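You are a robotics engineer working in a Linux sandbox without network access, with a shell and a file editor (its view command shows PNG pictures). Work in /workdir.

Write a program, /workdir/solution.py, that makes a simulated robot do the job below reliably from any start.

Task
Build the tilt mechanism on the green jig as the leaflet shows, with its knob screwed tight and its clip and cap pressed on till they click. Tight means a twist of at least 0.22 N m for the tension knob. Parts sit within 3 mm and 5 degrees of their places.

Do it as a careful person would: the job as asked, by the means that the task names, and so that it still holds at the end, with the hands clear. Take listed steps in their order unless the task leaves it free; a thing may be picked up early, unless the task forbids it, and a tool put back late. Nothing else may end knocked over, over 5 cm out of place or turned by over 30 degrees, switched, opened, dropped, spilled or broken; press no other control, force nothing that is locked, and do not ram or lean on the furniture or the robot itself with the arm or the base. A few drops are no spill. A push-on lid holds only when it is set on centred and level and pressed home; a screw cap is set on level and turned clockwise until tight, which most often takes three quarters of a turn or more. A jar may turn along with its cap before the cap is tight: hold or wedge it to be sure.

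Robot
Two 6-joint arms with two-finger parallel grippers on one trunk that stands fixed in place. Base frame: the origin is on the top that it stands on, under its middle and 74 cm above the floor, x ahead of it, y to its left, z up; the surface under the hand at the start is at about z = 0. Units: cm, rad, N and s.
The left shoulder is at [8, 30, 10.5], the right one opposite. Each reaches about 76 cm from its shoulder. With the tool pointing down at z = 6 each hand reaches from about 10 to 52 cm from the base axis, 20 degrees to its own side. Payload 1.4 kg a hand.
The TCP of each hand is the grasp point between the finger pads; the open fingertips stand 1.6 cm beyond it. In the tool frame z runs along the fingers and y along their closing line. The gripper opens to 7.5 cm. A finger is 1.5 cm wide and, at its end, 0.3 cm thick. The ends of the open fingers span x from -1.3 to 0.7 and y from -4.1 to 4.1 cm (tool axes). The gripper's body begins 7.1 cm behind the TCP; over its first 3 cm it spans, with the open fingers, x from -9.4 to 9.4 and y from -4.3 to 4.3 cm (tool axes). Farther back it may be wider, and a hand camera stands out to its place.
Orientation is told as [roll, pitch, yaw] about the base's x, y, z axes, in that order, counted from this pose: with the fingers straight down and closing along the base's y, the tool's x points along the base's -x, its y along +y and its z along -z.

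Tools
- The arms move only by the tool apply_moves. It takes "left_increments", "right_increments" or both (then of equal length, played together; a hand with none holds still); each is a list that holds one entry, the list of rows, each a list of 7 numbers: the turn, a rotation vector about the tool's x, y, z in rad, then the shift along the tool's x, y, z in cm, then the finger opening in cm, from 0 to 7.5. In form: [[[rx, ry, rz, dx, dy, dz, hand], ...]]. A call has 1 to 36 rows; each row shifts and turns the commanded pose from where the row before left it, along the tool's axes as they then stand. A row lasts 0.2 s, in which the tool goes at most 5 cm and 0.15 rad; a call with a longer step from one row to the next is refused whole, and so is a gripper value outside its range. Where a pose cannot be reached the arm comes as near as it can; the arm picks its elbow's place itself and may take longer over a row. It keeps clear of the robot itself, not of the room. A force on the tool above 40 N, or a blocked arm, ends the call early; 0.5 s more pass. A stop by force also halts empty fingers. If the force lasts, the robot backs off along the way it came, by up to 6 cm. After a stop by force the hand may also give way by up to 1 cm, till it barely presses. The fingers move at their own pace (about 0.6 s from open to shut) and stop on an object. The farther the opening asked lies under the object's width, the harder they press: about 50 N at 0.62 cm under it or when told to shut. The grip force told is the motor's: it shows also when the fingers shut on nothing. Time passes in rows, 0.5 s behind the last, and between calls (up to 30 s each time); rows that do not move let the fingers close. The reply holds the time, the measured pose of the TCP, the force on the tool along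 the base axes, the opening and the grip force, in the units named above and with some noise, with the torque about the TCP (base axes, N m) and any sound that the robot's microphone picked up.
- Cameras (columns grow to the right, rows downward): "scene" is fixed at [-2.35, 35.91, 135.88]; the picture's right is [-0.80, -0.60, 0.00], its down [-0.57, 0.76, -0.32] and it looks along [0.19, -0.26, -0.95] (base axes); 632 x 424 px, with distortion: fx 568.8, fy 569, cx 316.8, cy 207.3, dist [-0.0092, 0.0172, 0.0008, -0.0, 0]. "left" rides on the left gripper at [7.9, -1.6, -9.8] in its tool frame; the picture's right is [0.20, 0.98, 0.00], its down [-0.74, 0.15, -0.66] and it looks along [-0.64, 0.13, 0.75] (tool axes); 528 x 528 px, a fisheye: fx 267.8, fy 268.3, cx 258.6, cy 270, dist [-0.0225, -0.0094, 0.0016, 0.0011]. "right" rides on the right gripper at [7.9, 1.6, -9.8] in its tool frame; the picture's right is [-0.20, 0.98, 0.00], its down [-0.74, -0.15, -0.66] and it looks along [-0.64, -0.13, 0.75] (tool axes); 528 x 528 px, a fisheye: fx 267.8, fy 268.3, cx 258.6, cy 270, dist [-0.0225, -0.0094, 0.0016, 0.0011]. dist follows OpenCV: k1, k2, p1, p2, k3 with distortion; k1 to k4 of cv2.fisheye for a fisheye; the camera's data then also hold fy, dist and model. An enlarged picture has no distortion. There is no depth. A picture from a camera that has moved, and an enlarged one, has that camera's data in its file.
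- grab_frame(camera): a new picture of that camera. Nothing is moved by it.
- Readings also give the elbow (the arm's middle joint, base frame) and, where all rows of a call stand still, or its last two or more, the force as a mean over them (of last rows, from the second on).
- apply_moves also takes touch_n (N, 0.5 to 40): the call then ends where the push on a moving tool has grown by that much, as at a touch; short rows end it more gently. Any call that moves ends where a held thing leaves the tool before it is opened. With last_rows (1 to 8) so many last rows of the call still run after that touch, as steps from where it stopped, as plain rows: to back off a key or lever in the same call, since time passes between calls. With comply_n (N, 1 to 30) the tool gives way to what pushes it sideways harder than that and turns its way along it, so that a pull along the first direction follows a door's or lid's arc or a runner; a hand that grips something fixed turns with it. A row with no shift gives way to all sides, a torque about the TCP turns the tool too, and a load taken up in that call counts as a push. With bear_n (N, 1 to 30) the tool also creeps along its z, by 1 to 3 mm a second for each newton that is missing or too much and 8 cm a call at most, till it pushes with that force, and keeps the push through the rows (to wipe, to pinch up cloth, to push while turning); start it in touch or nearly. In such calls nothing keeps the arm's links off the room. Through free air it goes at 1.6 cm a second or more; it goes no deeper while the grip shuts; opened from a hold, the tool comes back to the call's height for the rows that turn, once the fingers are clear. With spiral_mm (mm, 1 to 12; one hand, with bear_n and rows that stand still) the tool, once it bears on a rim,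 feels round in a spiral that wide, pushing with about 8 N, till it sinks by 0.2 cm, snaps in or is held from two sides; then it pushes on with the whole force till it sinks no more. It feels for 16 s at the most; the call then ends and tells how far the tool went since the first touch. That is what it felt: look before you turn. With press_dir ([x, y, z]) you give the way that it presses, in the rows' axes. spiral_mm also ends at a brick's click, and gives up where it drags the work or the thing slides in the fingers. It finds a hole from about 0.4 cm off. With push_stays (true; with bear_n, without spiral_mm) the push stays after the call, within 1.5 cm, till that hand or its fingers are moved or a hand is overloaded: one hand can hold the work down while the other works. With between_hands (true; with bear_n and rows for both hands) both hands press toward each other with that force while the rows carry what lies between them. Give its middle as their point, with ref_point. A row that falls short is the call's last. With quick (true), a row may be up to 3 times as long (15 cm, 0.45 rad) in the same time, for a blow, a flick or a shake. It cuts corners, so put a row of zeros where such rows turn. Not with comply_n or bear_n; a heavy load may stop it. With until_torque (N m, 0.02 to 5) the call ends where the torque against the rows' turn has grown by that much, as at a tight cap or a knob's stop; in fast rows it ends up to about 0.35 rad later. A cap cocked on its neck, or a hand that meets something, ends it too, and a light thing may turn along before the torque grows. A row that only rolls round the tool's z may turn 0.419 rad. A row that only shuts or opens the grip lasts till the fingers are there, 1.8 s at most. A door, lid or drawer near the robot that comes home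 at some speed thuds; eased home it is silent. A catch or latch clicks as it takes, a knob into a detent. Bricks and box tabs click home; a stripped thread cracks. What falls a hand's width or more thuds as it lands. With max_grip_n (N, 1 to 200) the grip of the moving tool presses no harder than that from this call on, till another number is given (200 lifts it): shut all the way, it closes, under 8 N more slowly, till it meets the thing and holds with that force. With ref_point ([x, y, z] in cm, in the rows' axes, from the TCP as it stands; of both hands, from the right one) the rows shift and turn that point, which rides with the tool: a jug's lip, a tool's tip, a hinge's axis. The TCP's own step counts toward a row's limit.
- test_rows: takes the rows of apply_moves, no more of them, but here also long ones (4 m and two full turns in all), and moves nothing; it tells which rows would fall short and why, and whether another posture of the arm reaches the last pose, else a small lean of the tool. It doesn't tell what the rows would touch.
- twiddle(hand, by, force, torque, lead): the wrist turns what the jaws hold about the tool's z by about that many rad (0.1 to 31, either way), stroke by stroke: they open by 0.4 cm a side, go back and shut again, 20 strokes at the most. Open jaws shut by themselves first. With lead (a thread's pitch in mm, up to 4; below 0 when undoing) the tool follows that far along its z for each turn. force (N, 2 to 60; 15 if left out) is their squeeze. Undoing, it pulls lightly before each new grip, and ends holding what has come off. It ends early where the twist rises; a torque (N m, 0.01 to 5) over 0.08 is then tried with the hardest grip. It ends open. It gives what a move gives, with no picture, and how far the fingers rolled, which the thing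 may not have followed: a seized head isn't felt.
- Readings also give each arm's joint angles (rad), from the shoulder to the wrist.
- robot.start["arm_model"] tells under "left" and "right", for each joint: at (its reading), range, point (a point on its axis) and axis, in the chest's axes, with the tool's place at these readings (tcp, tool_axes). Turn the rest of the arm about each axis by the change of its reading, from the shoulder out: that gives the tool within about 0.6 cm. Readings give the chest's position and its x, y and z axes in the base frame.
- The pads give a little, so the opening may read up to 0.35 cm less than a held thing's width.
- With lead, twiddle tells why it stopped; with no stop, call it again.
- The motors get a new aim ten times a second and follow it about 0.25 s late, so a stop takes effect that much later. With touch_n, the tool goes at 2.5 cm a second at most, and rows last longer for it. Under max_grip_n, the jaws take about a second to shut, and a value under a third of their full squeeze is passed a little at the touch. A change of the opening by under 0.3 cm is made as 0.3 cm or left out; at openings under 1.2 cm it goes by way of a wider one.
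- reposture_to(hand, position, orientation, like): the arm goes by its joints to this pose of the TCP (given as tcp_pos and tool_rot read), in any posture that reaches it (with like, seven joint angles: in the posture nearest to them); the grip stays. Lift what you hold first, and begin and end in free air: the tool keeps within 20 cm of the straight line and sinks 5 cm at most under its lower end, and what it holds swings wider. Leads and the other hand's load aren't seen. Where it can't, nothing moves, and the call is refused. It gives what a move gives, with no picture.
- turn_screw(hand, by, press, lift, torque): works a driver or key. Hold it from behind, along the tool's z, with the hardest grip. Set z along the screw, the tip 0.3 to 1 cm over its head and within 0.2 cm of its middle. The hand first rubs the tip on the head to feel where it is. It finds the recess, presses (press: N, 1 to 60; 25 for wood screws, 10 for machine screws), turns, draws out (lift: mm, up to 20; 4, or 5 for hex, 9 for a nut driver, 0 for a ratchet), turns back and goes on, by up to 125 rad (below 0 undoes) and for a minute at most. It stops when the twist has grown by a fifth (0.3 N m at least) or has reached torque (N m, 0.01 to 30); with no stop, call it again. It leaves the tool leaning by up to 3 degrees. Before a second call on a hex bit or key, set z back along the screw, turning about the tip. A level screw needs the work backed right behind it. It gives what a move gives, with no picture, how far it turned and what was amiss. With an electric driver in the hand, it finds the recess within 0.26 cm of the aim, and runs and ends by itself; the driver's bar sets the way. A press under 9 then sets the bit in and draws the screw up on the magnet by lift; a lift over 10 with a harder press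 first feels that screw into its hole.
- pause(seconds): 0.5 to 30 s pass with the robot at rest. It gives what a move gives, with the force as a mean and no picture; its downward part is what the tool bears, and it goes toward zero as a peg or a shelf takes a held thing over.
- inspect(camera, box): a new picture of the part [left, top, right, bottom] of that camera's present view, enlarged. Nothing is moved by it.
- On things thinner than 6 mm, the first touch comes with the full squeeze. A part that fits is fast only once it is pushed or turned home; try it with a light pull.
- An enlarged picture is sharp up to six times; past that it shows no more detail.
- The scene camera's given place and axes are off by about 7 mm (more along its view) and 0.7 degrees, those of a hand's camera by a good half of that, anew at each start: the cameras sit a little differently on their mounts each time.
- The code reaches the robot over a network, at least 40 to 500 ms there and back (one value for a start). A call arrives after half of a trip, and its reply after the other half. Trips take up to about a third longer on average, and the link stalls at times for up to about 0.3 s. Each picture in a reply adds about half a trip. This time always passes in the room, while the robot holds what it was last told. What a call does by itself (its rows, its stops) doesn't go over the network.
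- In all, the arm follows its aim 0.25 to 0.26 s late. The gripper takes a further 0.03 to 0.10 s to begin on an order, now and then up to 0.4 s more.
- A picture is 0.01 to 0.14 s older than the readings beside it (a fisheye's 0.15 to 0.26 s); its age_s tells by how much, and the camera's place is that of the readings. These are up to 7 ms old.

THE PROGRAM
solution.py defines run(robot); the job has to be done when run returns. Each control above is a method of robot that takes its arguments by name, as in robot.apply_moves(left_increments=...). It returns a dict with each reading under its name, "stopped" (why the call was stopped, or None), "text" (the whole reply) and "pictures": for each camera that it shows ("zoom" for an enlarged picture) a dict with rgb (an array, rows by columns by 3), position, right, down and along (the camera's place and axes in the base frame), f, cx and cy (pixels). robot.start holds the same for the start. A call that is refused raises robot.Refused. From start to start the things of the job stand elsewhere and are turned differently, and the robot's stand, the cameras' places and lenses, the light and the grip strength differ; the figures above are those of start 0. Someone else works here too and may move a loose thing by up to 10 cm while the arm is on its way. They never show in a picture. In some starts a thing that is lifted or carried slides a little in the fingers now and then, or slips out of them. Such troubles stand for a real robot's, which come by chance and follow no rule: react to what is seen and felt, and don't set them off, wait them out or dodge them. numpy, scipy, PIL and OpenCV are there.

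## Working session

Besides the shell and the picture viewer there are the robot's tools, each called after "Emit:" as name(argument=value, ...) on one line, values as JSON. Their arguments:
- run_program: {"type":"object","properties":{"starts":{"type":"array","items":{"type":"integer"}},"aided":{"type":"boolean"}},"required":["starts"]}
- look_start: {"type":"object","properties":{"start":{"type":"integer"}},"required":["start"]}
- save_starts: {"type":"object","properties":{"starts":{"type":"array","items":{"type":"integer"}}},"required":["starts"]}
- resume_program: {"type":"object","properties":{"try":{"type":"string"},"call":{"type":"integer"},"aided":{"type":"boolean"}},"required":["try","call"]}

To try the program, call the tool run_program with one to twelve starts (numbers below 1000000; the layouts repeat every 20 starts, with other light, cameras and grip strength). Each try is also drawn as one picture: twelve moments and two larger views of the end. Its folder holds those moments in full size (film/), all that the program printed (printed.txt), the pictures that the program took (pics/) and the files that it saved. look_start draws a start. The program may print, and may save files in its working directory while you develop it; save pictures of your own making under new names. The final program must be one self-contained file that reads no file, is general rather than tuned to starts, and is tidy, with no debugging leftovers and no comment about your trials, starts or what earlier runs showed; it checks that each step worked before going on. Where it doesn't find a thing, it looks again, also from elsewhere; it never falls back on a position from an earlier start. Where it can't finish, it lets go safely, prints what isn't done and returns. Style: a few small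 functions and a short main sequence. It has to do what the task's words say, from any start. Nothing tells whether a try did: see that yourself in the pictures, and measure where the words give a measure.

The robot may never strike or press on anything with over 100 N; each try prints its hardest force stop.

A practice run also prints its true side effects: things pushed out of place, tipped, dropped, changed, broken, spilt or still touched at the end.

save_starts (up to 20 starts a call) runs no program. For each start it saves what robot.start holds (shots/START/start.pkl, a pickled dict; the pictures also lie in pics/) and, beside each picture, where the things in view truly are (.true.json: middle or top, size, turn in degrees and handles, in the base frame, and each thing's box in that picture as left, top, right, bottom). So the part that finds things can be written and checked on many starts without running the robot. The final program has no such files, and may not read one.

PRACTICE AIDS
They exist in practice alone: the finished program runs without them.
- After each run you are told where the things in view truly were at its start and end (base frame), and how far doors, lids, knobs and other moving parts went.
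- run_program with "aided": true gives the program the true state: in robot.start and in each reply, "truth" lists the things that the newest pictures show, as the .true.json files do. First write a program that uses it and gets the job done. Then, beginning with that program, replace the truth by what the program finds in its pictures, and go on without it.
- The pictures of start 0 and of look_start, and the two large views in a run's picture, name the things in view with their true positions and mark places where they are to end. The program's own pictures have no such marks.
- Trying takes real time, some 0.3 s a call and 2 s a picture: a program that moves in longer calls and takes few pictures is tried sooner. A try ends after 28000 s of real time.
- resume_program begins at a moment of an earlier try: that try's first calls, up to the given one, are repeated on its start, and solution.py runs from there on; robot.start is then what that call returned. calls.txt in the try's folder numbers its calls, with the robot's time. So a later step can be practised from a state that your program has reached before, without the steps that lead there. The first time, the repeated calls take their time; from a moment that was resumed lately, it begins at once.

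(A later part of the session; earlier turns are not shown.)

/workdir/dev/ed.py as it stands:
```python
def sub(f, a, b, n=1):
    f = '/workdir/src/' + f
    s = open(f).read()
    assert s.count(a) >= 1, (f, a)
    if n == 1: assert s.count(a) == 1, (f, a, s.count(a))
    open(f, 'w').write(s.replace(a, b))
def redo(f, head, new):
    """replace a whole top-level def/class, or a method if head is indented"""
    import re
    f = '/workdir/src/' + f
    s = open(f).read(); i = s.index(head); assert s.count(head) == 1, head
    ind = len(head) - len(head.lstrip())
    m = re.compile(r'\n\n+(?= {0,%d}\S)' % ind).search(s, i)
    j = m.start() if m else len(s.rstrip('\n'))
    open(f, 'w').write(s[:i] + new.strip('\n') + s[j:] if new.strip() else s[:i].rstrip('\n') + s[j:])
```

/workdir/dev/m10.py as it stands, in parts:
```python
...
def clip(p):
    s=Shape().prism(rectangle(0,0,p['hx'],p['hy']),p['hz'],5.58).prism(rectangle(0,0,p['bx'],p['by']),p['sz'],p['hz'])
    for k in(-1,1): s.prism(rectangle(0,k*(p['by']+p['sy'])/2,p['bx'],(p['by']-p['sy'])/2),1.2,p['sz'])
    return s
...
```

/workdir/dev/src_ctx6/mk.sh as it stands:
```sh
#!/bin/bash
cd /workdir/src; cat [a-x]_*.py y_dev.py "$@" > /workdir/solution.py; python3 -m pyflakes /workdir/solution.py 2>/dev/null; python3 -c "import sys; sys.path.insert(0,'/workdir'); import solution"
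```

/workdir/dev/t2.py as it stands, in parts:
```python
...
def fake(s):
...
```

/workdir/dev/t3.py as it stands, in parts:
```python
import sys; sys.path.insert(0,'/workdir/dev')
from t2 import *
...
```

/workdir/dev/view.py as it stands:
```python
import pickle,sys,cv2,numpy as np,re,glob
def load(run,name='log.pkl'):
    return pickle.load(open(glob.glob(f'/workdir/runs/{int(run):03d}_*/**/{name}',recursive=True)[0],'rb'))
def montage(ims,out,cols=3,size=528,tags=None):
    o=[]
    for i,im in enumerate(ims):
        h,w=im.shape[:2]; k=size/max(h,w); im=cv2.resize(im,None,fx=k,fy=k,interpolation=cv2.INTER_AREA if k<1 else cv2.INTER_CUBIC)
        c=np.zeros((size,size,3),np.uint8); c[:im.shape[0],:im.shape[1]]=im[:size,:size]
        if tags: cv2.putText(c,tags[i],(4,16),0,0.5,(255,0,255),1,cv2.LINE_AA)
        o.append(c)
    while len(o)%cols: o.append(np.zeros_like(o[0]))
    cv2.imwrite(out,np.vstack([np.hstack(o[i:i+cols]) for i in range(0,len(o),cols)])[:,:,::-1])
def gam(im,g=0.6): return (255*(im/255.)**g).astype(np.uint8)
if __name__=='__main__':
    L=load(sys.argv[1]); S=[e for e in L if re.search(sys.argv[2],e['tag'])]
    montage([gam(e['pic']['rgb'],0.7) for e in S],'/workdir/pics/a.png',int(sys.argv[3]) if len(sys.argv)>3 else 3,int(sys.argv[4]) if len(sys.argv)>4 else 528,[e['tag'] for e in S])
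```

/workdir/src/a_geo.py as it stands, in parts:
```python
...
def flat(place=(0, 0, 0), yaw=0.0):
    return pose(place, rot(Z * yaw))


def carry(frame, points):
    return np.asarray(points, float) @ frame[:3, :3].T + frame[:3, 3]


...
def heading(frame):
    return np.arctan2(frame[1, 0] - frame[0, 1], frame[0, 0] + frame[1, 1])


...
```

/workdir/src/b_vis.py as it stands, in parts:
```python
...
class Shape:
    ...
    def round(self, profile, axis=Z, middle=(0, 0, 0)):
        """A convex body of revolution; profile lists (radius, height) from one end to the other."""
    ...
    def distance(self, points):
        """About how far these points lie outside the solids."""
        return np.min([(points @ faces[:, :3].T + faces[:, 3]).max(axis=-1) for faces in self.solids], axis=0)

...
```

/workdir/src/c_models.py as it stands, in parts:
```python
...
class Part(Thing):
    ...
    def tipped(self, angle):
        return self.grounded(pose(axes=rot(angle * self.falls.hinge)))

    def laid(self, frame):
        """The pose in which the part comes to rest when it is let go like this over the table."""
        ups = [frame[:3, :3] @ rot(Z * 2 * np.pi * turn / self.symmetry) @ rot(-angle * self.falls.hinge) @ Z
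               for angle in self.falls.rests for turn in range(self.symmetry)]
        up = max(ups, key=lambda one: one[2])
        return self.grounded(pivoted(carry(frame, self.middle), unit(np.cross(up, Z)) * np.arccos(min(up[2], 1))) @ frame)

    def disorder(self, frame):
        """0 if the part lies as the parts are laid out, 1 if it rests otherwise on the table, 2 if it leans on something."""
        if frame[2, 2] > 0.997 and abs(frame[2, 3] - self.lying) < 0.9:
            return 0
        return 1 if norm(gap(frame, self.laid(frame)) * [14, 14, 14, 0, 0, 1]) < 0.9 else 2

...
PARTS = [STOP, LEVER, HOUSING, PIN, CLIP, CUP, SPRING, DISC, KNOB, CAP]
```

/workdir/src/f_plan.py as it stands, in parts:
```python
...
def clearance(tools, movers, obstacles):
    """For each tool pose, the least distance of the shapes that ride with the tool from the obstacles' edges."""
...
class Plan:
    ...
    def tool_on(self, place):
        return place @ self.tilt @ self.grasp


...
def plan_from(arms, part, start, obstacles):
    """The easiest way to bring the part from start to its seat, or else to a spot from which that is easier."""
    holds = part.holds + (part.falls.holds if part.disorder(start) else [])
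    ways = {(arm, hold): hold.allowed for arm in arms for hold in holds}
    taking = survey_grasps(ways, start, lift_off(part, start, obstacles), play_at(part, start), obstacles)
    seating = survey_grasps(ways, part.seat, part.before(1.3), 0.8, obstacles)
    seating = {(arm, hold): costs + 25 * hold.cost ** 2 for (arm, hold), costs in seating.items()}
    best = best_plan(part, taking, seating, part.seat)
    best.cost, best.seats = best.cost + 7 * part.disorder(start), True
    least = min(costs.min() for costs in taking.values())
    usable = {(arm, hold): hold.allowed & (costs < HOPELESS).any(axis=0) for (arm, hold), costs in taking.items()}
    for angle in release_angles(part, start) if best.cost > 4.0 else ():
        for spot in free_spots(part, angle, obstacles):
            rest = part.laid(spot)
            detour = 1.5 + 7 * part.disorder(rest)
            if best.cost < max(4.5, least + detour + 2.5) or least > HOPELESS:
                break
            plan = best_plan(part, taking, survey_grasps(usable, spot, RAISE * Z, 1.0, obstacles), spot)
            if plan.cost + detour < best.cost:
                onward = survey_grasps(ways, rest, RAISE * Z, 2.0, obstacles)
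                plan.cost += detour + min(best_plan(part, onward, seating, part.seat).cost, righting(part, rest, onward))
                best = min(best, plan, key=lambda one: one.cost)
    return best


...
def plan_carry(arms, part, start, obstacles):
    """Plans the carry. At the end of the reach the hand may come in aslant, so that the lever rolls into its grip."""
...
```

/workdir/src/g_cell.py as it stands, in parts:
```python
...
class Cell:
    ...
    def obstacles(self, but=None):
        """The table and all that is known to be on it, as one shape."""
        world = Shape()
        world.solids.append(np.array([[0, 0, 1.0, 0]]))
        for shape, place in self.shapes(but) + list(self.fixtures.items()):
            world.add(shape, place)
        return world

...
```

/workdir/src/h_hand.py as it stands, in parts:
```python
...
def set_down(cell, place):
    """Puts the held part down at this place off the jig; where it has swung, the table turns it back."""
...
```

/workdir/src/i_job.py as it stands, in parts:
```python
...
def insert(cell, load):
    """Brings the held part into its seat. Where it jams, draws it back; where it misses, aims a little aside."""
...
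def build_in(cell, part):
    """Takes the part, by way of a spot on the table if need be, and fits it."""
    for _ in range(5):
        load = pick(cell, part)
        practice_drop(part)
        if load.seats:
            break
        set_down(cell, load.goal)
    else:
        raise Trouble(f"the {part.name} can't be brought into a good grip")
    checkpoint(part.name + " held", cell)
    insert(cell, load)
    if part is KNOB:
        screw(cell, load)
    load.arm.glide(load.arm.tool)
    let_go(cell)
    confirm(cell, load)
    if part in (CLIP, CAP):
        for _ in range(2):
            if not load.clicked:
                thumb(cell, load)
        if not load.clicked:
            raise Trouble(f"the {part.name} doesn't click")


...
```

```bash
cd /workdir; cat > dev/t4.py <<'E'
import sys; sys.path.insert(0,'/workdir/dev')
from t2 import *
rng=np.random.default_rng(int(sys.argv[1]))
names=sys.argv[3:]
for part in PARTS:
  if names and part.name.split()[1] not in names: continue
  for k in range(int(sys.argv[2])):
    s=int(rng.integers(20)); cell=fake(s); origin=cell.places[part]
    for p in PARTS[:PARTS.index(part)]: cell.places[p]=p.seat
    del cell.places[part]
    ob=cell.obstacles(part)
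    rests=[a for a in part.falls.rests if a] or part.falls.rests
    for _ in range(200):
        f=rng.uniform(0,1); xy=origin[:2,3]*f+part.seat[:2,3]*(1-f)+rng.normal(0,4,2)
        ang=rng.choice(rests); T=flat((*xy,0),rng.uniform(-np.pi,np.pi))@part.tipped(ang)
        if clearance([T],[(part.shape,np.eye(4))],ob)[0]>0.3 and ob.distance(carry(T,part.shape.skin)+.3*Z).min()>0: break
    cell.places[part]=T; txt=''; t=time.time()
    for n in range(5):
        try: p=plan_carry(cell.arms,part,cell.places[part],cell.obstacles(part))
        except Trouble: txt+=' XXXXX'; break
        tool=p.tool_on(cell.places[part])
        txt+=f' [{p.cost:.1f}{p.arm.name[0]} w{p.hold.width} lean{np.degrees(np.arccos(-tool[2,2])):.0f} ->tilt{np.degrees(np.arccos(np.clip(p.goal[2,2],-1,1))):.0f} lean{np.degrees(np.arccos(-(p.goal@p.grasp)[2,2])):.0f}]'
        if p.seats: txt+=' OK'; break
        cell.places[part]=part.laid(p.goal) if p.goal[2,2]<.99 else p.goal
    print(f'{part.name[:14]:14s} L{s:2d} at{xy.round(0)} rest{ang:.1f} yaw{np.degrees(heading(T)):.0f} dis{part.disorder(T)}',txt,round(time.time()-t),flush=True)
E
timeout 570 python3 dev/t4.py 1 5
```

```text
rubber stop    L 9 at[ -4. -19.] rest1.6 yaw-68 dis1  [4.2r w2.2 lean41 ->tilt23 lean31] [0.1l w2.2 lean3 ->tilt0 lean3] OK 6
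rubber stop    L10 at[-10.  16.] rest1.6 yaw18 dis1  [3.6l w2.2 lean36 ->tilt23 lean32] [0.1l w2.2 lean3 ->tilt0 lean3] OK 17
rubber stop    L 1 at[-12.  16.] rest1.6 yaw104 dis1  [4.1l w2.2 lean41 ->tilt23 lean27] [0.1l w2.2 lean3 ->tilt0 lean3] OK 6
rubber stop    L 0 at[-8. 14.] rest1.6 yaw169 dis1  [5.0l w2.2 lean33 ->tilt23 lean37] [0.2l w2.2 lean9 ->tilt0 lean9] OK 9
rubber stop    L 8 at[-6. 28.] rest1.6 yaw-15 dis1  [4.2l w2.2 lean41 ->tilt23 lean27] [0.1l w2.2 lean3 ->tilt0 lean3] OK 29
height lever   L10 at[-3. 15.] rest0.0 yaw4 dis0  [2.3l w2.2 lean9 ->tilt0 lean9] OK 0
height lever   L19 at[ 3. 38.] rest0.0 yaw-10 dis0  [1.3l w2.2 lean9 ->tilt0 lean9] OK 0
height lever   L15 at[-8. 33.] rest0.0 yaw50 dis0  [1.5l w2.2 lean14 ->tilt0 lean14] OK 0
height lever   L16 at[ 4. 39.] rest0.0 yaw142 dis0  [3.7l w2.2 lean9 ->tilt0 lean9] OK 0
height lever   L16 at[-3. 32.] rest0.0 yaw58 dis0  [1.3l w2.2 lean9 ->tilt0 lean9] OK 0
rocker housing L 5 at[-21.   9.] rest1.6 yaw-157 dis1  [5.7l w3.73 lean30 ->tilt23 lean37] [1.8l w3.73 lean14 ->tilt0 lean14] OK 8
rocker housing L15 at[10. 11.] rest-1.6 yaw-76 dis1  [15.4l w3.73 lean22 ->tilt90 lean22] [4.7r w3.73 lean30 ->tilt23 lean37] [0.8l w3.73 lean26 ->tilt0 lean26] OK 12
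rocker housing L 6 at[-0. 16.] rest-1.6 yaw-113 dis1  [15.0l w3.73 lean10 ->tilt90 lean10] [5.5r w3.73 lean36 ->tilt23 lean32] [0.7l w3.73 lean26 ->tilt0 lean26] OK 10
rocker housing L 0 at[ 2. 24.] rest1.6 yaw-124 dis1  [4.7l w3.73 lean30 ->tilt23 lean37] [1.0r w3.73 lean32 ->tilt0 lean32] OK 9
rocker housing L19 at[-14.  -4.] rest1.6 yaw62 dis1  [5.0r w3.73 lean18 ->tilt23 lean49] [0.8l w3.73 lean20 ->tilt0 lean20] OK 5
pivot pin      L15 at[-13. -13.] rest0.1 yaw-25 dis1  [8.5l w1.8 lean28 ->tilt0 lean32] OK 1
pivot pin      L14 at[-14.  -9.] rest0.1 yaw111 dis1  [11.7l w0.8 lean12 ->tilt4 lean12] [8.7r w1.8 lean22 ->tilt0 lean26] OK 2
pivot pin      L13 at[-11. -11.] rest0.1 yaw92 dis1  [13.0r w0.8 lean22 ->tilt4 lean22] [8.5r w1.8 lean22 ->tilt0 lean26] OK 1
pivot pin      L 8 at[-11. -11.] rest0.1 yaw168 dis1  [11.5l w0.8 lean1 ->tilt4 lean1] [8.7r w1.8 lean28 ->tilt0 lean32] OK 2
pivot pin      L 1 at[-12. -14.] rest0.1 yaw-156 dis1  [11.3r w1.8 lean1 ->tilt4 lean1] [8.7l w1.8 lean22 ->tilt0 lean26] OK 2
pin clip       L 4 at[  2. -17.] rest1.5 yaw15 dis1  [13.5r w2.37 lean8 ->tilt87 lean8] [11.7l w2.37 lean32 ->tilt0 lean54] OK 8
pin clip       L 1 at[ -7. -16.] rest1.5 yaw-5 dis1  [14.0l w2.37 lean19 ->tilt87 lean19] [11.7l w2.37 lean32 ->tilt0 lean54] OK 8
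pin clip       L14 at[  3. -13.] rest1.5 yaw-69 dis1  [16.1r w2.37 lean21 ->tilt87 lean21] [12.7l w2.37 lean32 ->tilt0 lean54] OK 8
pin clip       L 7 at[ -7. -22.] rest1.5 yaw106 dis1  [21.0r w2.37 lean31 ->tilt87 lean31] [13.0r w2.37 lean38 ->tilt0 lean49] OK 9
pin clip       L10 at[ -3. -24.] rest1.5 yaw134 dis1  [13.9l w2.37 lean15 ->tilt87 lean15] [11.6l w2.37 lean32 ->tilt0 lean54] OK 7
spring cup     L 6 at[-15.  -6.] rest3.1 yaw0 dis1  [17.3r w4.2 lean40 ->tilt97 lean43] [4.6l w4.2 lean36 ->tilt23 lean32] [1.0l w4.2 lean20 ->tilt0 lean20] OK 28
spring cup     L 1 at[-22.  -3.] rest1.6 yaw-84 dis1  [4.5r w4.2 lean30 ->tilt23 lean37] [1.0l w4.2 lean20 ->tilt0 lean20] OK 25
spring cup     L19 at[ 11. -29.] rest3.1 yaw0 dis1  [29.7r w4.2 lean40 ->tilt97 lean43] [4.5l w4.2 lean36 ->tilt23 lean32] [1.0l w4.2 lean20 ->tilt0 lean20] OK 48
spring cup     L 0 at[-15.  -7.] rest3.1 yaw0 dis1  [17.3l w4.2 lean40 ->tilt97 lean43] [4.9r w4.2 lean36 ->tilt23 lean32] [1.2r w4.2 lean20 ->tilt0 lean20] OK 46
spring cup     L17 at[ -9. -16.] rest3.1 yaw0 dis1  [17.1l w4.2 lean40 ->tilt97 lean43] [5.0l w4.2 lean24 ->tilt23 lean43] [1.0l w4.2 lean20 ->tilt0 lean20] OK 38
tension spring L 1 at[  6. -19.] rest1.6 yaw-115 dis1  [4.6r w3.4 lean30 ->tilt23 lean37] [1.0l w3.4 lean20 ->tilt0 lean20] OK 25
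tension spring L 8 at[  2. -16.] rest1.6 yaw128 dis1  [4.6l w3.4 lean38 ->tilt23 lean32] [1.1l w3.4 lean20 ->tilt0 lean20] OK 36
tension spring L 4 at[ -1. -13.] rest1.6 yaw-111 dis1  [4.5r w3.4 lean30 ->tilt23 lean37] [1.1r w3.4 lean20 ->tilt0 lean20] OK 21
tension spring L17 at[  1. -14.] rest1.6 yaw-135 dis1  [4.7r w3.4 lean38 ->tilt23 lean32] [1.0l w3.4 lean20 ->tilt0 lean20] OK 54
tension spring L10 at[-11. -13.] rest1.6 yaw130 dis1  [4.6r w3.4 lean33 ->tilt23 lean37] [1.0l w3.4 lean20 ->tilt0 lean20] OK 49
thrust disc    L 9 at[  1. -12.] rest1.6 yaw-94 dis1  [4.7r w3.8 lean36 ->tilt23 lean32] [0.9l w3.8 lean20 ->tilt0 lean20] OK 17
thrust disc    L 5 at[  7. -28.] rest1.6 yaw66 dis1  [6.5l w3.8 lean41 ->tilt23 lean38] [0.9l w3.8 lean20 ->tilt0 lean20] OK 15
```

```bash
cd /workdir/src; PYTHONPATH=/workdir/dev python3 - <<'E'
from ed import *
sub('i_job.py',"""        set_down(cell, load.goal)
    else:""","""        set_down(cell, load.goal)
        if not part.disorder(load.goal):
            del cell.fallen[part]
    else:""")
sub('f_plan.py',"""least + detour + 2.5)""","""least + detour + 2.5 + part.disorder(start))""")
E
./mk.sh z_all.py; cd ..; timeout 280 python3 dev/t4.py 2 3 spring knob cap
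```

```text
tension spring L16 at[ -8. -19.] rest1.6 yaw36 dis1  [5.1l w3.4 lean33 ->tilt23 lean38] [1.0l w3.4 lean20 ->tilt0 lean20] OK 43
tension spring L 5 at[-11. -14.] rest1.6 yaw-81 dis1  [5.0r w3.4 lean41 ->tilt23 lean31] [1.0l w3.4 lean20 ->tilt0 lean20] OK 6
tension spring L 4 at[  3. -42.] rest1.6 yaw153 dis1  [4.8r w3.4 lean41 ->tilt23 lean26] [1.0r w3.4 lean20 ->tilt0 lean20] OK 7
tension knob   L13 at[-16. -11.] rest1.6 yaw-107 dis1  [4.0r w4.99 lean30 ->tilt23 lean37] [0.5l w4.99 lean26 ->tilt0 lean26] OK 4
tension knob   L 2 at[  4. -30.] rest3.1 yaw0 dis1  [17.4r w4.99 lean40 ->tilt97 lean45] [4.2l w4.99 lean41 ->tilt23 lean26] [0.5r w4.99 lean26 ->tilt0 lean26] OK 12
tension knob   L12 at[  6. -27.] rest1.6 yaw141 dis1  [4.3l w4.99 lean36 ->tilt23 lean32] [0.6l w4.99 lean20 ->tilt0 lean20] OK 5
knob cap       L 8 at[11. -5.] rest3.1 yaw0 dis1  [29.6l w3.2 lean40 ->tilt97 lean43] [5.2r w3.2 lean36 ->tilt23 lean32] [1.6l w3.2 lean26 ->tilt0 lean26] OK 28
knob cap       L10 at[-18.  -1.] rest1.6 yaw43 dis1  [5.3l w3.2 lean28 ->tilt23 lean43] [1.5l w3.2 lean26 ->tilt0 lean26] OK 8
knob cap       L 9 at[-17.   5.] rest1.6 yaw68 dis1  [16.2l w3.2 lean28 ->tilt23 lean43] [1.6l w3.2 lean26 ->tilt0 lean26] OK 24
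```

Emit:
run_program(starts=[158,146], aided=true)

```text
start 158: the program ran to its end; ended at 1726 s after 1455 calls; force stops 1, the hardest at 40 N; side effects: none; picture: runs/026_start158/film.png
truly, at the start (base frame, cm): rubber stop middle [22.6, 0.0, 0.7], turned -137.0 degrees; height lever middle [48.6, 32.3, 0.7], turned 87.0 degrees; rocker housing middle [40.3, 42.0, 2.6], turned 158.0 degrees; pivot pin middle [42.9, -20.4, 2.6], turned -113.0 degrees; spring cup middle [24.1, -15.9, 0.6], turned -103.0 degrees; tension spring middle [66.0, -23.6, 2.0], turned -166.0 degrees; thrust disc middle [47.0, -33.8, 0.5], turned 15.0 degrees; pin clip middle [41.1, -24.9, 3.8], turned -113.0 degrees; tension knob middle [15.9, -40.0, 1.5], turned 10.0 degrees; knob cap middle [43.3, 15.5, 0.9], turned 27.0 degrees; pin rest middle [42.1, -22.7, 1.4], turned -113.0 degrees; mounting plate middle [41.4, -2.0, 6.6], turned -90.0 degrees; stock box middle [69.9, 45.0, 4.5], turned -87.0 degrees; stock box middle [68.9, -48.0, 5.0], turned -92.0 degrees; tilt mechanism leaflet middle [64.2, 2.0, 13.3], turned -95.0 degrees
truly, at the end (base frame, cm): height lever middle [35.9, 2.1, 2.0], turned -90.0 degrees; rocker housing middle [41.3, -2.0, 5.4], turned -90.0 degrees; pivot pin middle [41.4, -2.5, 3.9], turned -91.0 degrees; spring cup middle [41.4, -8.2, 6.0], turned -85.0 degrees; tension spring middle [41.3, -8.2, 7.7], turned -160.0 degrees; thrust disc middle [41.4, -8.2, 10.1], turned 44.0 degrees; pin clip middle [45.2, -2.5, 4.1], turned -90.0 degrees; tension knob middle [41.4, -8.2, 12.1], turned 108.0 degrees; knob cap middle [41.4, -8.2, 13.7], turned -2.0 degrees
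the tension spring doesn't go into its seat
the tension spring is no longer under the hand

start 146: the program ran to its end; ended at 1261 s after 979 calls; force stops 2, the hardest at 40 N; side effects: none; picture: runs/026_start146/film.png
truly, at the start (base frame, cm): rubber stop middle [22.2, 9.6, 0.7], turned 127.0 degrees; height lever middle [52.6, 48.8, 0.7], turned -148.0 degrees; rocker housing middle [44.7, 32.3, 2.6], turned 164.0 degrees; pivot pin middle [34.5, -10.1, 2.6], turned -76.0 degrees; spring cup middle [15.0, -2.2, 0.6], turned -149.0 degrees; tension spring middle [43.0, -23.4, 2.0], turned 15.0 degrees; thrust disc middle [24.8, -31.0, 0.5], turned -169.0 degrees; pin clip middle [35.8, -14.8, 3.8], turned -76.0 degrees; tension knob middle [42.2, -33.3, 1.5], turned 119.0 degrees; knob cap middle [23.5, 24.5, 0.9], turned -125.0 degrees; pin rest middle [35.2, -12.4, 1.4], turned -76.0 degrees; mounting plate middle [41.4, 8.0, 6.6], turned -90.0 degrees; stock box middle [68.9, -38.0, 5.0], turned -92.0 degrees; tilt mechanism leaflet middle [66.2, 5.8, 13.3], turned -91.0 degrees; stock box middle [69.9, 55.0, 4.5], turned -87.0 degrees
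truly, at the end (base frame, cm): height lever middle [36.0, 12.0, 2.0], turned -90.0 degrees; rocker housing middle [41.4, 8.0, 5.4], turned -90.0 degrees; pivot pin middle [41.5, 7.4, 3.9], turned -89.0 degrees; spring cup middle [41.5, 1.7, 6.0], turned -119.0 degrees; tension spring middle [41.5, 1.7, 7.7], turned 43.0 degrees; thrust disc middle [41.5, 1.8, 10.1], turned -93.0 degrees; pin clip middle [45.3, 7.4, 4.1], turned -89.0 degrees; tension knob middle [41.5, 1.7, 12.1], turned 156.0 degrees; knob cap middle [41.5, 1.7, 13.7], turned -154.0 degrees
the height lever isn't between the fingers
```

```bash
cd /workdir; cat dev/nt.sh; for r in 026_start158 026_start146; do echo == $r; grep -n "TROUBLE\|plan \|CONFIRM\|>>\|real time\|fallen\|TAKEN" runs/$r/notes.txt | cut -c1-210; done
```

```text
#!/bin/bash
# nt.sh RUN_DIR FROM TO : notes with push runs folded
awk -v a=$2 -v b=$3 '$1>=a && $1<=b' /workdir/runs/$1/notes.txt | grep -vE "${4:-XXXX}" | awk '/ (push|press) /{if(!q)print; q++; l=$0; next} {if(q>1)print l; q=0; print}' | cut -c1-${W:-190}
== 026_start158
66: 111 plan rubber stop 0.15 left 2.20 -1.05 0.15 [0.00 7.40 1.30] [0.00 0.00 0.00] goal tilt 0.00 True
90: 146    refit 0.80 60.55 [0.04 0.30 -0.06 0.02 0.01 -0.00] slid 0.92 93.82 [-0.03 -0.07 -0.03 0.08 0.01 -0.13] TAKEN
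93: 151 CONFIRM rubber stop 0.97 [-0.16 -0.19 0.00 0.01 -0.01 0.04] TRUE [-0.10 7.40 2.00] yaw -107.0 tilt 0
95: 153 plan height lever 3.03 left 2.20 -0.05 0.15 [-18.00 8.00 0.00] [0.00 0.00 0.00] goal tilt 0.00 False
106: 179 plan height lever 1.33 right 2.20 1.57 0.25 [0.08 4.07 1.30] [0.00 0.00 0.00] goal tilt 0.00 True
135: 234 CONFIRM height lever 0.73 [-1.13 -1.48 -0.36 -0.00 -0.01 -0.07] TRUE [-5.50 4.00 2.00] yaw -90.0 tilt 0
137: 236 plan rocker housing 4.16 left 3.73 -1.70 0.05 [-22.00 0.00 0.00] [0.00 0.00 0.00] goal tilt 0.00 False
146: 263 plan rocker housing 1.66 left 3.73 0.00 0.45 [-0.08 -6.15 2.80] [0.00 0.00 0.00] goal tilt 0.00 True
198: 331    refit 0.70 297.20 [-0.44 1.09 -0.23 -0.08 0.02 0.11] slid 0.87 370.36 [-0.45 1.73 -0.13 -0.04 0.02 0.10] TAKEN
201: 336 CONFIRM rocker housing 0.89 [-0.10 -0.40 0.08 -0.15 -0.14 0.18] TRUE [0.00 0.10 5.40] yaw -90.0 tilt 0
203: 338 plan pivot pin 1.57 right 1.80 -0.40 0.45 [-3.30 -0.47 4.00] [0.00 0.00 0.00] goal tilt 0.00 True
247: 400 CONFIRM pivot pin 0.76 [-0.00 0.10 0.57 -0.10 0.22 0.03] TRUE [0.00 -0.50 3.90] yaw -90.0 tilt 90
249: 402 plan pin clip 1.04 right 2.37 -0.40 0.35 [3.85 -0.47 1.30] [0.00 0.00 0.00] goal tilt 0.00 True
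257: 423    refit 0.50 58.31 [0.42 0.36 -0.27 0.07 -0.07 -0.05] slid 0.73 88.40 [0.38 -0.03 -0.17 0.16 -0.06 -0.03] TAKEN
286: 452    >> apply_moves heard: snap
292: 461 CONFIRM pin clip 0.77 [-0.05 0.01 -0.97 0.10 0.17 0.06] TRUE [3.90 -0.50 4.10] yaw -90.0 tilt 0
294: 463 plan spring cup 1.11 left 4.20 -1.31 0.45 [0.00 -6.20 5.38] [0.00 0.00 0.00] goal tilt 0.00 True
336: 524 CONFIRM spring cup 0.86 [-0.30 -0.61 0.00 -0.06 -0.07 0.11] TRUE [0.10 -6.20 6.00] yaw -72.0 tilt 0
338: 526 plan tension spring 2.79 right 3.40 0.52 0.65 [0.00 -6.20 5.68] [0.00 0.00 0.00] goal tilt 0.00 True
816:1045 TROUBLE the tension spring doesn't go into its seat
817:1055 plan tension spring 2.60 right 3.40 0.26 0.55 [0.00 -6.20 5.68] [0.00 0.00 0.00] goal tilt 0.00 True
818:1060 fallen tension spring right 0.61 47.81 0 est-true [-0.69 -0.16 -0.14] tilt 0 est tilt 3.76
820:1061 fallen tension spring right 0.49 38.12 0 est-true [-0.63 -0.15 -0.22] tilt 0 est tilt 0.90
822:1062 fallen tension spring right 0.39 22.91 1 est-true [-0.97 0.11 0.26] tilt 0 est tilt 88.44
825:1067    >> apply_moves stopped in row 1 (right hand): the force on the tool passed its limit at 40 N (the readings are from after the stop); the commanded pose is now the measured one
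827:1069 TROUBLE the tension spring is no longer under the hand
828:1076 fallen tension spring right 0.58 47.58 0 est-true [-0.26 -0.43 -0.17] tilt 0 est tilt 3.11
830:1077 fallen tension spring right 0.61 49.01 0 est-true [-0.19 -0.41 -0.21] tilt 0 est tilt 0.90
832:1078 fallen tension spring right 0.65 52.12 0 est-true [-0.14 -0.41 -0.19] tilt 0 est tilt 1.84
833:1080 plan tension spring 3.06 right 3.40 0.65 0.65 [0.00 -6.20 5.68] [0.00 0.00 0.00] goal tilt 0.00 True
834:1085 fallen tension spring right 0.62 49.56 0 est-true [-0.51 -0.42 -0.20] tilt 0 est tilt 1.36
836:1086 fallen tension spring right 0.38 30.71 2 est-true [-0.79 -0.47 0.13] tilt 0 est tilt 15.30
838:1087 fallen tension spring right 0.48 37.52 2 est-true [-0.86 -0.62 -0.05] tilt 0 est tilt 6.69
847:1109    refit 0.16 15.27 [0.01 0.00 0.01 -0.03 -0.00 -0.01] slid 0.35 33.18 [0.20 0.56 -0.20 0.14 -0.03 -0.28] TAKEN
882:1148 CONFIRM tension spring 0.34 [0.36 -0.36 0.00 0.31 0.15 -0.12] TRUE [0.00 -6.10 7.70] yaw -159.0 tilt 0
884:1150 plan thrust disc 0.86 right 3.80 0.00 0.25 [0.00 -6.20 9.68] [0.00 0.00 0.00] goal tilt 0.00 True
916:1203 CONFIRM thrust disc 0.96 [0.22 -0.44 0.00 0.26 -0.06 0.15] TRUE [0.10 -6.10 10.10] yaw 45.0 tilt 0
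918:1205 plan tension knob 0.61 left 4.99 1.80 0.45 [0.00 -6.20 10.58] [0.00 0.00 0.00] goal tilt 0.00 True
932:1247 plan tension knob 0.46 right 4.99 -1.40 0.35 [0.00 -6.20 10.58] [0.00 0.00 0.00] goal tilt 0.00 True
977:1365    >> apply_moves stopped in row 11 (right hand): the torque grew by the amount asked; the commanded pose is now the measured one
983:1376 CONFIRM tension knob 0.43 [0.99 -0.16 0.25 0.05 0.04 0.07] TRUE [0.00 -6.20 12.10] yaw 108.0 tilt 0
985:1378 plan knob cap 1.85 left 3.20 -0.26 0.55 [0.00 -6.20 12.80] [0.00 0.00 0.00] goal tilt 0.00 True
1021:1435 CONFIRM knob cap 0.90 [-0.17 -0.10 0.00 0.04 0.08 0.36] TRUE [0.00 -6.20 13.80] yaw -2.0 tilt 0
1028:1451    >> apply_moves heard: snap
1031:1455 real time 1199.30 cpu 104.36
== 026_start146
53: 103 plan rubber stop 0.15 left 2.20 -0.77 0.15 [0.00 7.40 1.30] [0.00 0.00 0.00] goal tilt 0.00 True
79: 142    refit 0.69 70.57 [0.01 -0.07 -0.06 0.07 0.02 0.00] slid 0.94 97.69 [0.06 -0.04 -0.16 0.09 0.05 -0.06] TAKEN
82: 147 CONFIRM rubber stop 0.98 [-0.13 -0.24 0.00 -0.01 -0.04 0.07] TRUE [0.00 7.40 2.00] yaw 156.0 tilt 0
84: 149 plan height lever 3.54 left 2.20 -1.02 0.35 [-18.00 0.00 0.00] [0.15 0.00 0.00] goal tilt 0.00 False
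94: 177    refit 0.42 130.62 [-0.02 0.83 0.29 -0.02 0.01 -0.02] slid 0.69 224.71 [0.16 0.79 -0.05 0.35 0.02 1.05] TAKEN
95: 188    >> apply_moves stopped in row 1 (left hand): the force on the tool passed its limit at 40 N (the readings are from after the stop); the commanded pose is now the measured one
96: 191 plan height lever 1.25 left 2.20 0.00 0.15 [0.08 4.07 1.30] [0.00 0.00 0.00] goal tilt 0.00 True
105: 220    >> apply_moves stopped in row 1 (left hand): the force on the tool passed its limit at 40 N (the readings are from after the stop); the commanded pose is now the measured one
107: 221 TROUBLE the height lever isn't between the fingers
108: 229 fallen height lever left 0.73 153.26 2 est-true [-0.29 0.32 0.60] tilt 0 est tilt 21.25
110: 230 fallen height lever left 0.80 177.94 2 est-true [-0.18 0.15 0.92] tilt 0 est tilt 11.97
111: 232 plan height lever 3.07 left 2.20 -0.05 0.15 [-18.00 0.00 0.00] [0.00 0.00 0.00] goal tilt 0.00 False
112: 237 fallen height lever left 0.80 164.30 2 est-true [-0.14 0.22 2.01] tilt 0 est tilt 22.71
117: 259    refit 0.32 109.45 [-0.01 0.06 -0.11 0.03 0.01 -0.03] slid 0.82 320.60 [0.25 -13.00 -0.09 0.06 0.01 0.34] TAKEN
118: 266 plan height lever 1.25 left 2.20 0.00 0.15 [0.08 4.07 1.30] [0.00 0.00 0.00] goal tilt 0.00 True
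130: 307    refit 0.57 142.00 [0.02 1.16 0.18 0.07 0.04 0.01] slid 0.76 193.36 [0.19 0.64 -0.04 0.04 0.09 0.04] TAKEN
153: 333 CONFIRM height lever 0.65 [0.09 -0.83 -0.42 -0.18 -0.12 0.04] TRUE [-5.50 4.10 2.00] yaw -90.0 tilt 0
155: 335 plan rocker housing 3.38 left 3.73 -1.06 0.35 [-6.00 20.00 0.00] [0.00 0.00 0.00] goal tilt 0.00 False
162: 376 plan rocker housing 0.49 left 3.73 0.00 0.45 [-0.08 -6.15 2.80] [0.00 0.00 0.00] goal tilt 0.00 True
216: 454    refit 0.52 215.01 [-0.25 0.28 0.27 0.08 0.04 0.07] slid 0.91 374.23 [-1.04 3.34 0.42 0.26 0.11 0.13] TAKEN
219: 459 CONFIRM rocker housing 0.89 [-0.21 -0.58 -0.32 -0.10 -0.13 0.37] TRUE [0.00 0.10 5.40] yaw -90.0 tilt 0
221: 461 plan pivot pin 1.54 right 1.80 0.24 0.45 [-3.30 -0.47 4.00] [0.00 0.00 0.00] goal tilt 0.00 True
269: 528 CONFIRM pivot pin 0.78 [0.00 0.30 -0.20 -0.30 0.18 -0.15] TRUE [-0.10 -0.60 3.90] yaw -90.0 tilt 90
271: 530 plan pin clip 2.66 right 2.37 0.27 0.65 [3.85 -0.47 1.30] [0.00 0.00 0.00] goal tilt 0.00 True
325: 593    >> apply_moves heard: snap
331: 602 CONFIRM pin clip 0.82 [-0.09 -0.05 2.11 0.02 0.21 0.16] TRUE [3.90 -0.50 4.10] yaw -89.0 tilt 0
333: 604 plan spring cup 1.11 left 4.20 -1.30 0.45 [0.00 -6.20 5.38] [0.00 0.00 0.00] goal tilt 0.00 True
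341: 626    refit 0.57 100.62 [0.00 0.71 -0.15 0.03 0.02 -0.03] slid 0.84 149.99 [-0.75 0.61 0.81 0.06 0.08 -0.08] TAKEN
374: 661 CONFIRM spring cup 0.90 [-0.59 -1.13 0.01 0.09 0.00 0.27] TRUE [0.10 -6.20 6.00] yaw -120.0 tilt 0
376: 663 plan tension spring 1.03 right 3.40 0.27 0.35 [0.00 -6.20 5.68] [0.00 0.00 0.00] goal tilt 0.00 True
388: 689    refit 0.56 56.43 [0.18 -0.54 -0.12 0.06 -0.03 0.00] slid 0.65 77.19 [0.50 -1.46 -0.55 0.09 -0.04 -0.11] TAKEN
419: 725 CONFIRM tension spring 0.62 [0.07 -0.33 0.00 0.22 -0.00 -0.14] TRUE [0.10 -6.30 7.70] yaw 43.0 tilt 0
421: 727 plan thrust disc 0.91 right 3.80 -0.51 0.35 [0.00 -6.20 9.68] [0.00 0.00 0.00] goal tilt 0.00 True
453: 773 CONFIRM thrust disc 0.93 [0.38 -0.44 0.00 0.15 -0.00 0.11] TRUE [0.10 -6.10 10.10] yaw -93.0 tilt 0
455: 775 plan tension knob 0.45 right 4.99 -0.28 0.45 [0.00 -6.20 10.58] [0.00 0.00 0.00] goal tilt 0.00 True
504: 906    >> apply_moves stopped in row 12 (right hand): the torque grew by the amount asked; the commanded pose is now the measured one
510: 917 CONFIRM tension knob 0.36 [0.63 -0.21 0.47 0.07 0.21 0.13] TRUE [0.10 -6.30 12.10] yaw 156.0 tilt 0
512: 919 plan knob cap 1.32 right 3.20 1.32 0.45 [0.00 -6.20 12.80] [0.00 0.00 0.00] goal tilt 0.00 True
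541: 964 CONFIRM knob cap 0.83 [0.18 -0.21 -0.00 0.09 0.02 0.31] TRUE [0.10 -6.20 13.80] yaw -154.0 tilt 0
548: 976    >> apply_moves heard: snap
551: 979 real time 818.52 cpu 106.70
```

```bash
cd /workdir; dev/nt.sh 026_start158 526 640; dev/nt.sh 026_start158 1040 1150
```

```text
 526 plan tension spring 2.79 right 3.40 0.52 0.65 [0.00 -6.20 5.68] [0.00 0.00 0.00] goal tilt 0.00 True
 533 examine tension spring right 0.35 26.95 [24.06 -22.08 -0.09] 0.03 RIGHT 0.73 0.0
 533 guess tension spring 0.26 [22.19 -23.07 0.00]
 534 examine tension spring right 0.34 26.27 [23.95 -22.15 -0.01] 0.03 RIGHT 0.85 0.0
 534 guess tension spring 0.15 [26.86 -21.07 0.00]
 535 examine tension spring right 0.34 26.17 [24.33 -21.90 -0.27] 0.03 RIGHT 0.49 0.0
 535 hover [-0.05 -0.04 -0.00 -1.15 -0.26 -0.08]
 538 sight tension spring 0.32 25.13 [0.00 0.06 -0.00 -0.53 -0.03 0.26] 0.17
 548 sight tension spring 0.28 21.09 [0.03 -0.00 0.00 -0.36 0.15 0.04] 0.21
 552 grip 3.21 50.50 [-6.50 -0.50 0.40] [1.14 0.00 2.71]
 555    refit 0.22 10.75 [0.02 0.06 -0.02 0.00 -0.00 -0.00] slid 0.30 14.59 [0.13 -1.59 -0.20 -0.07 -0.02 0.09] 
 555 CHECKPOINT tension spring held
 556 PECK tension spring [0.00 0.00 0.00]
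 560    jig 0.63 287.51 [-0.23 -0.16 -0.29 -0.08 -0.13 -0.21]
 560    refit 0.18 17.19 [0.04 -0.01 -0.08 0.00 -0.01 0.00] slid 0.24 23.49 [0.11 -3.18 -0.17 -0.08 -0.02 0.10] 
 560 align miss [0.31 -0.49 -0.51 0.19 0.00 -0.09] est-true [-0.80 -0.80 0.68] tilt 1
 560    push 7.20 lag 0.00 off [-0.31 0.49 0.51 -0.24 0.02 7.20] [0.70 -0.10 -0.40] 3.21
 566    push 6.96 lag 0.58 off [0.75 -0.88 -0.02 0.40 0.30 6.96] [1.10 0.80 2.20] 3.21
 567 PECK tension spring [-0.13 -0.10 0.00]
 571    jig 0.63 292.83 [-0.18 -0.22 -0.16 -0.15 -0.07 -0.23]
 571    refit 0.16 15.76 [0.02 0.09 -0.05 0.00 -0.00 -0.00] slid 0.25 24.18 [0.06 -3.33 -0.03 -0.17 -0.02 0.20] 
 571 align miss [0.30 -0.36 0.28 -0.00 0.09 -0.00] est-true [-0.83 -0.80 0.70] tilt 1
 571    push 7.12 lag 0.00 off [-0.30 0.36 -0.28 -0.17 -0.18 7.12] [3.70 2.20 0.60] 3.21
 592    push 1.34 lag 0.49 off [0.46 -0.12 0.05 -0.35 -0.10 1.34] [-9.60 -7.20 10.80] 3.22
 593 PECK tension spring [-0.13 -0.10 0.00]
 597    jig 0.63 305.98 [-0.31 -0.08 -0.05 -0.17 -0.04 -0.28]
 597    refit 0.22 21.06 [0.04 0.04 -0.07 -0.00 -0.01 -0.01] slid 0.27 26.14 [0.04 -3.75 0.02 -0.16 -0.02 0.15] 
 597 align miss [-0.07 -0.06 -0.09 0.26 0.04 -0.33] est-true [-0.89 -0.74 0.63] tilt 0
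 604    jig 0.59 274.78 [-0.28 -0.05 -0.25 -0.06 -0.13 -0.25]
 604    refit 0.20 19.20 [0.05 0.06 -0.10 -0.00 -0.01 -0.01] slid 0.28 27.86 [0.12 -3.30 -0.18 -0.10 -0.02 0.12] 
 604 align miss [0.11 -0.30 -0.15 0.12 -0.06 0.11] est-true [-0.85 -0.83 0.68] tilt 1
 604    push 7.00 lag 0.00 off [-0.11 0.30 0.15 -0.27 -0.00 7.00] [0.80 0.30 -1.20] 3.22
 625    push 1.37 lag 0.42 off [0.09 0.75 0.10 -0.50 -0.27 1.37] [-11.10 -7.70 12.60] 3.21
 626 PECK tension spring [-0.13 -0.10 0.00]
 630    jig 0.61 277.74 [-0.34 -0.12 -0.10 -0.14 -0.05 -0.26]
 630    refit 0.17 16.58 [0.02 -0.09 -0.03 -0.00 -0.00 0.00] slid 0.29 28.84 [0.14 -1.91 -0.27 0.03 -0.02 0.07] 
 630 align miss [0.02 -0.65 -0.13 0.23 0.16 -0.01] est-true [-0.76 -0.75 0.70] tilt 7
 630    push 7.12 lag 0.00 off [-0.02 0.65 0.13 -0.40 -0.21 7.12] [2.10 1.20 0.60] 3.21
1040    push 1.40 lag 0.43 off [0.44 0.10 0.12 -0.34 -0.09 1.40] [-8.10 -5.70 7.60] 3.21
1044    push 1.40 lag 0.43 off [0.34 0.01 0.13 -0.33 -0.10 1.40] [-9.10 -4.80 7.10] 3.21
1045 TROUBLE the tension spring doesn't go into its seat
1055 plan tension spring 2.60 right 3.40 0.26 0.55 [0.00 -6.20 5.68] [0.00 0.00 0.00] goal tilt 0.00 True
1060 fallen tension spring right 0.61 47.81 0 est-true [-0.69 -0.16 -0.14] tilt 0 est tilt 3.76
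1060 guess tension spring 0.21 [26.53 -21.07 0.00]
1061 fallen tension spring right 0.49 38.12 0 est-true [-0.63 -0.15 -0.22] tilt 0 est tilt 0.90
1061 guess tension spring 0.21 [21.86 -22.07 0.00]
1062 fallen tension spring right 0.39 22.91 1 est-true [-0.97 0.11 0.26] tilt 0 est tilt 88.44
1062 hover [-1.42 3.50 -0.00 0.52 0.44 -0.35]
1065 sight tension spring 0.43 34.22 [-0.01 0.00 0.00 0.92 0.15 -0.06] -0.19
1067    >> apply_moves stopped in row 1 (right hand): the force on the tool passed its limit at 40 N (the readings are from after the stop); the commanded pose is now the measured one
1069 sight tension spring 0.36 27.83 [-0.03 0.01 0.00 1.10 0.13 0.32] 0.12
1069 TROUBLE the tension spring is no longer under the hand
1076 fallen tension spring right 0.58 47.58 0 est-true [-0.26 -0.43 -0.17] tilt 0 est tilt 3.11
1076 guess tension spring 0.44 [25.86 -21.74 0.00]
1077 fallen tension spring right 0.61 49.01 0 est-true [-0.19 -0.41 -0.21] tilt 0 est tilt 0.90
1077 guess tension spring 0.34 [22.53 -22.07 0.00]
1078 fallen tension spring right 0.65 52.12 0 est-true [-0.14 -0.41 -0.19] tilt 0 est tilt 1.84
1080 plan tension spring 3.06 right 3.40 0.65 0.65 [0.00 -6.20 5.68] [0.00 0.00 0.00] goal tilt 0.00 True
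1085 fallen tension spring right 0.62 49.56 0 est-true [-0.51 -0.42 -0.20] tilt 0 est tilt 1.36
1085 guess tension spring 0.20 [22.19 -22.74 0.00]
1086 fallen tension spring right 0.38 30.71 2 est-true [-0.79 -0.47 0.13] tilt 0 est tilt 15.30
1086 guess tension spring 0.12 [27.19 -20.40 0.00]
1087 fallen tension spring right 0.48 37.52 2 est-true [-0.86 -0.62 -0.05] tilt 0 est tilt 6.69
1087 hover [-0.12 -0.74 0.02 -0.34 -0.01 -0.01]
1092 sight tension spring 0.43 33.54 [0.01 -0.01 0.00 0.44 0.62 -0.09] -0.29
1097 sight tension spring 0.29 21.60 [-0.03 -0.04 0.00 0.17 0.01 -0.14] -0.43
1101 grip 3.30 50.90 [2.00 -0.50 -0.20] [0.92 -0.00 2.73]
1104    refit 0.17 8.19 [0.02 0.02 0.01 -0.04 -0.00 -0.02] slid 0.31 15.05 [0.18 -0.11 -0.21 0.08 -0.02 -0.24] 
1104 CHECKPOINT tension spring held
1105 PECK tension spring [0.00 0.00 0.00]
1109    jig 0.59 277.80 [-0.30 -0.22 -0.22 -0.11 -0.01 -0.20]
1109    refit 0.16 15.27 [0.01 0.00 0.01 -0.03 -0.00 -0.01] slid 0.35 33.18 [0.20 0.56 -0.20 0.14 -0.03 -0.28] TAKEN
1109 align miss [0.86 -2.07 -0.49 0.22 0.47 -0.21] est-true [-0.04 0.02 0.08] tilt 1
1115    jig 0.59 276.40 [-0.28 -0.20 -0.25 -0.11 0.02 -0.26]
1115    refit 0.33 31.66 [0.03 -0.05 -0.06 -0.01 -0.00 0.00] slid 0.34 32.65 [0.01 2.90 -0.11 0.06 0.00 -0.04] 
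1115 align miss [0.20 -0.21 -0.11 0.02 0.05 0.02] est-true [-0.03 -0.05 0.08] tilt 1
1115    push 7.10 lag 0.00 off [-0.20 0.21 0.11 -0.06 -0.02 7.10] [-0.30 -1.10 -2.30] 3.30
1139    press 0.11 0.57 lag 0.52 off [0.23 -0.32 0.02 -0.05 0.02 -0.11] [-3.80 -4.20 16.40] 3.30
1143    jig 0.47 184.02 [-0.42 -0.05 -0.43 -0.29 -0.10 -0.28]
1143    refit 0.23 10.14 [0.02 0.06 -0.03 -0.01 -0.00 -0.01] slid 0.29 11.99 [-0.02 -0.63 0.07 -0.12 -0.00 -0.06] 
1143 FED tension spring 0.12 False [0.83 -0.68 -0.00 0.05 0.17 0.12] TRUE [0.00 -6.10 7.80] yaw -160.0 tilt 3
1148 sight tension spring 0.34 17.44 [0.36 -0.36 0.00 0.31 0.15 -0.12] 5.32
1148 CONFIRM tension spring 0.34 [0.36 -0.36 0.00 0.31 0.15 -0.12] TRUE [0.00 -6.10 7.70] yaw -159.0 tilt 0
1148 CHECKPOINT thrust disc
1150 plan thrust disc 0.86 right 3.80 0.00 0.25 [0.00 -6.20 9.68] [0.00 0.00 0.00] goal tilt 0.00 True
```

```bash
cd /workdir; cat dev/ov.py; ls runs/026_start158/ov | awk -F_ '$1>=526 && $1<=600' | tr '\n' ' '; python3 dev/ov.py 026:158 4 400 526-580
```

```text
"""ov.py RUN[:START] cols size FROM-TO|N ... : montage of overlays by call number"""
import sys,glob,cv2,os
sys.path.insert(0,'/workdir/dev')
from view import montage
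run,*st=sys.argv[1].split(':')
d=sorted(glob.glob(f'/workdir/runs/{int(run):03d}_start{st[0] if st else "*"}'))[0] if run!='w' else '/tmp/w'
fs=[]
for a in sys.argv[4:]:
    lo,hi=(a.split('-')+[a])[:2]
    fs+=[f for f in sorted(glob.glob(d+'/ov/*.jpg')) if int(lo)<=int(os.path.basename(f)[:4])<=int(hi)]
montage([cv2.imread(f)[:,:,::-1] for f in fs],'/workdir/pics/a.png',int(sys.argv[2]),int(sys.argv[3]),[os.path.basename(f)[:4] for f in fs]); print(len(fs))
0533_083.jpg 0534_084.jpg 0535_085.jpg 0538_086.jpg 0548_087.jpg 0555_088.jpg 0560_089.jpg 0560_090.jpg 0571_091.jpg 0571_092.jpg 10
```

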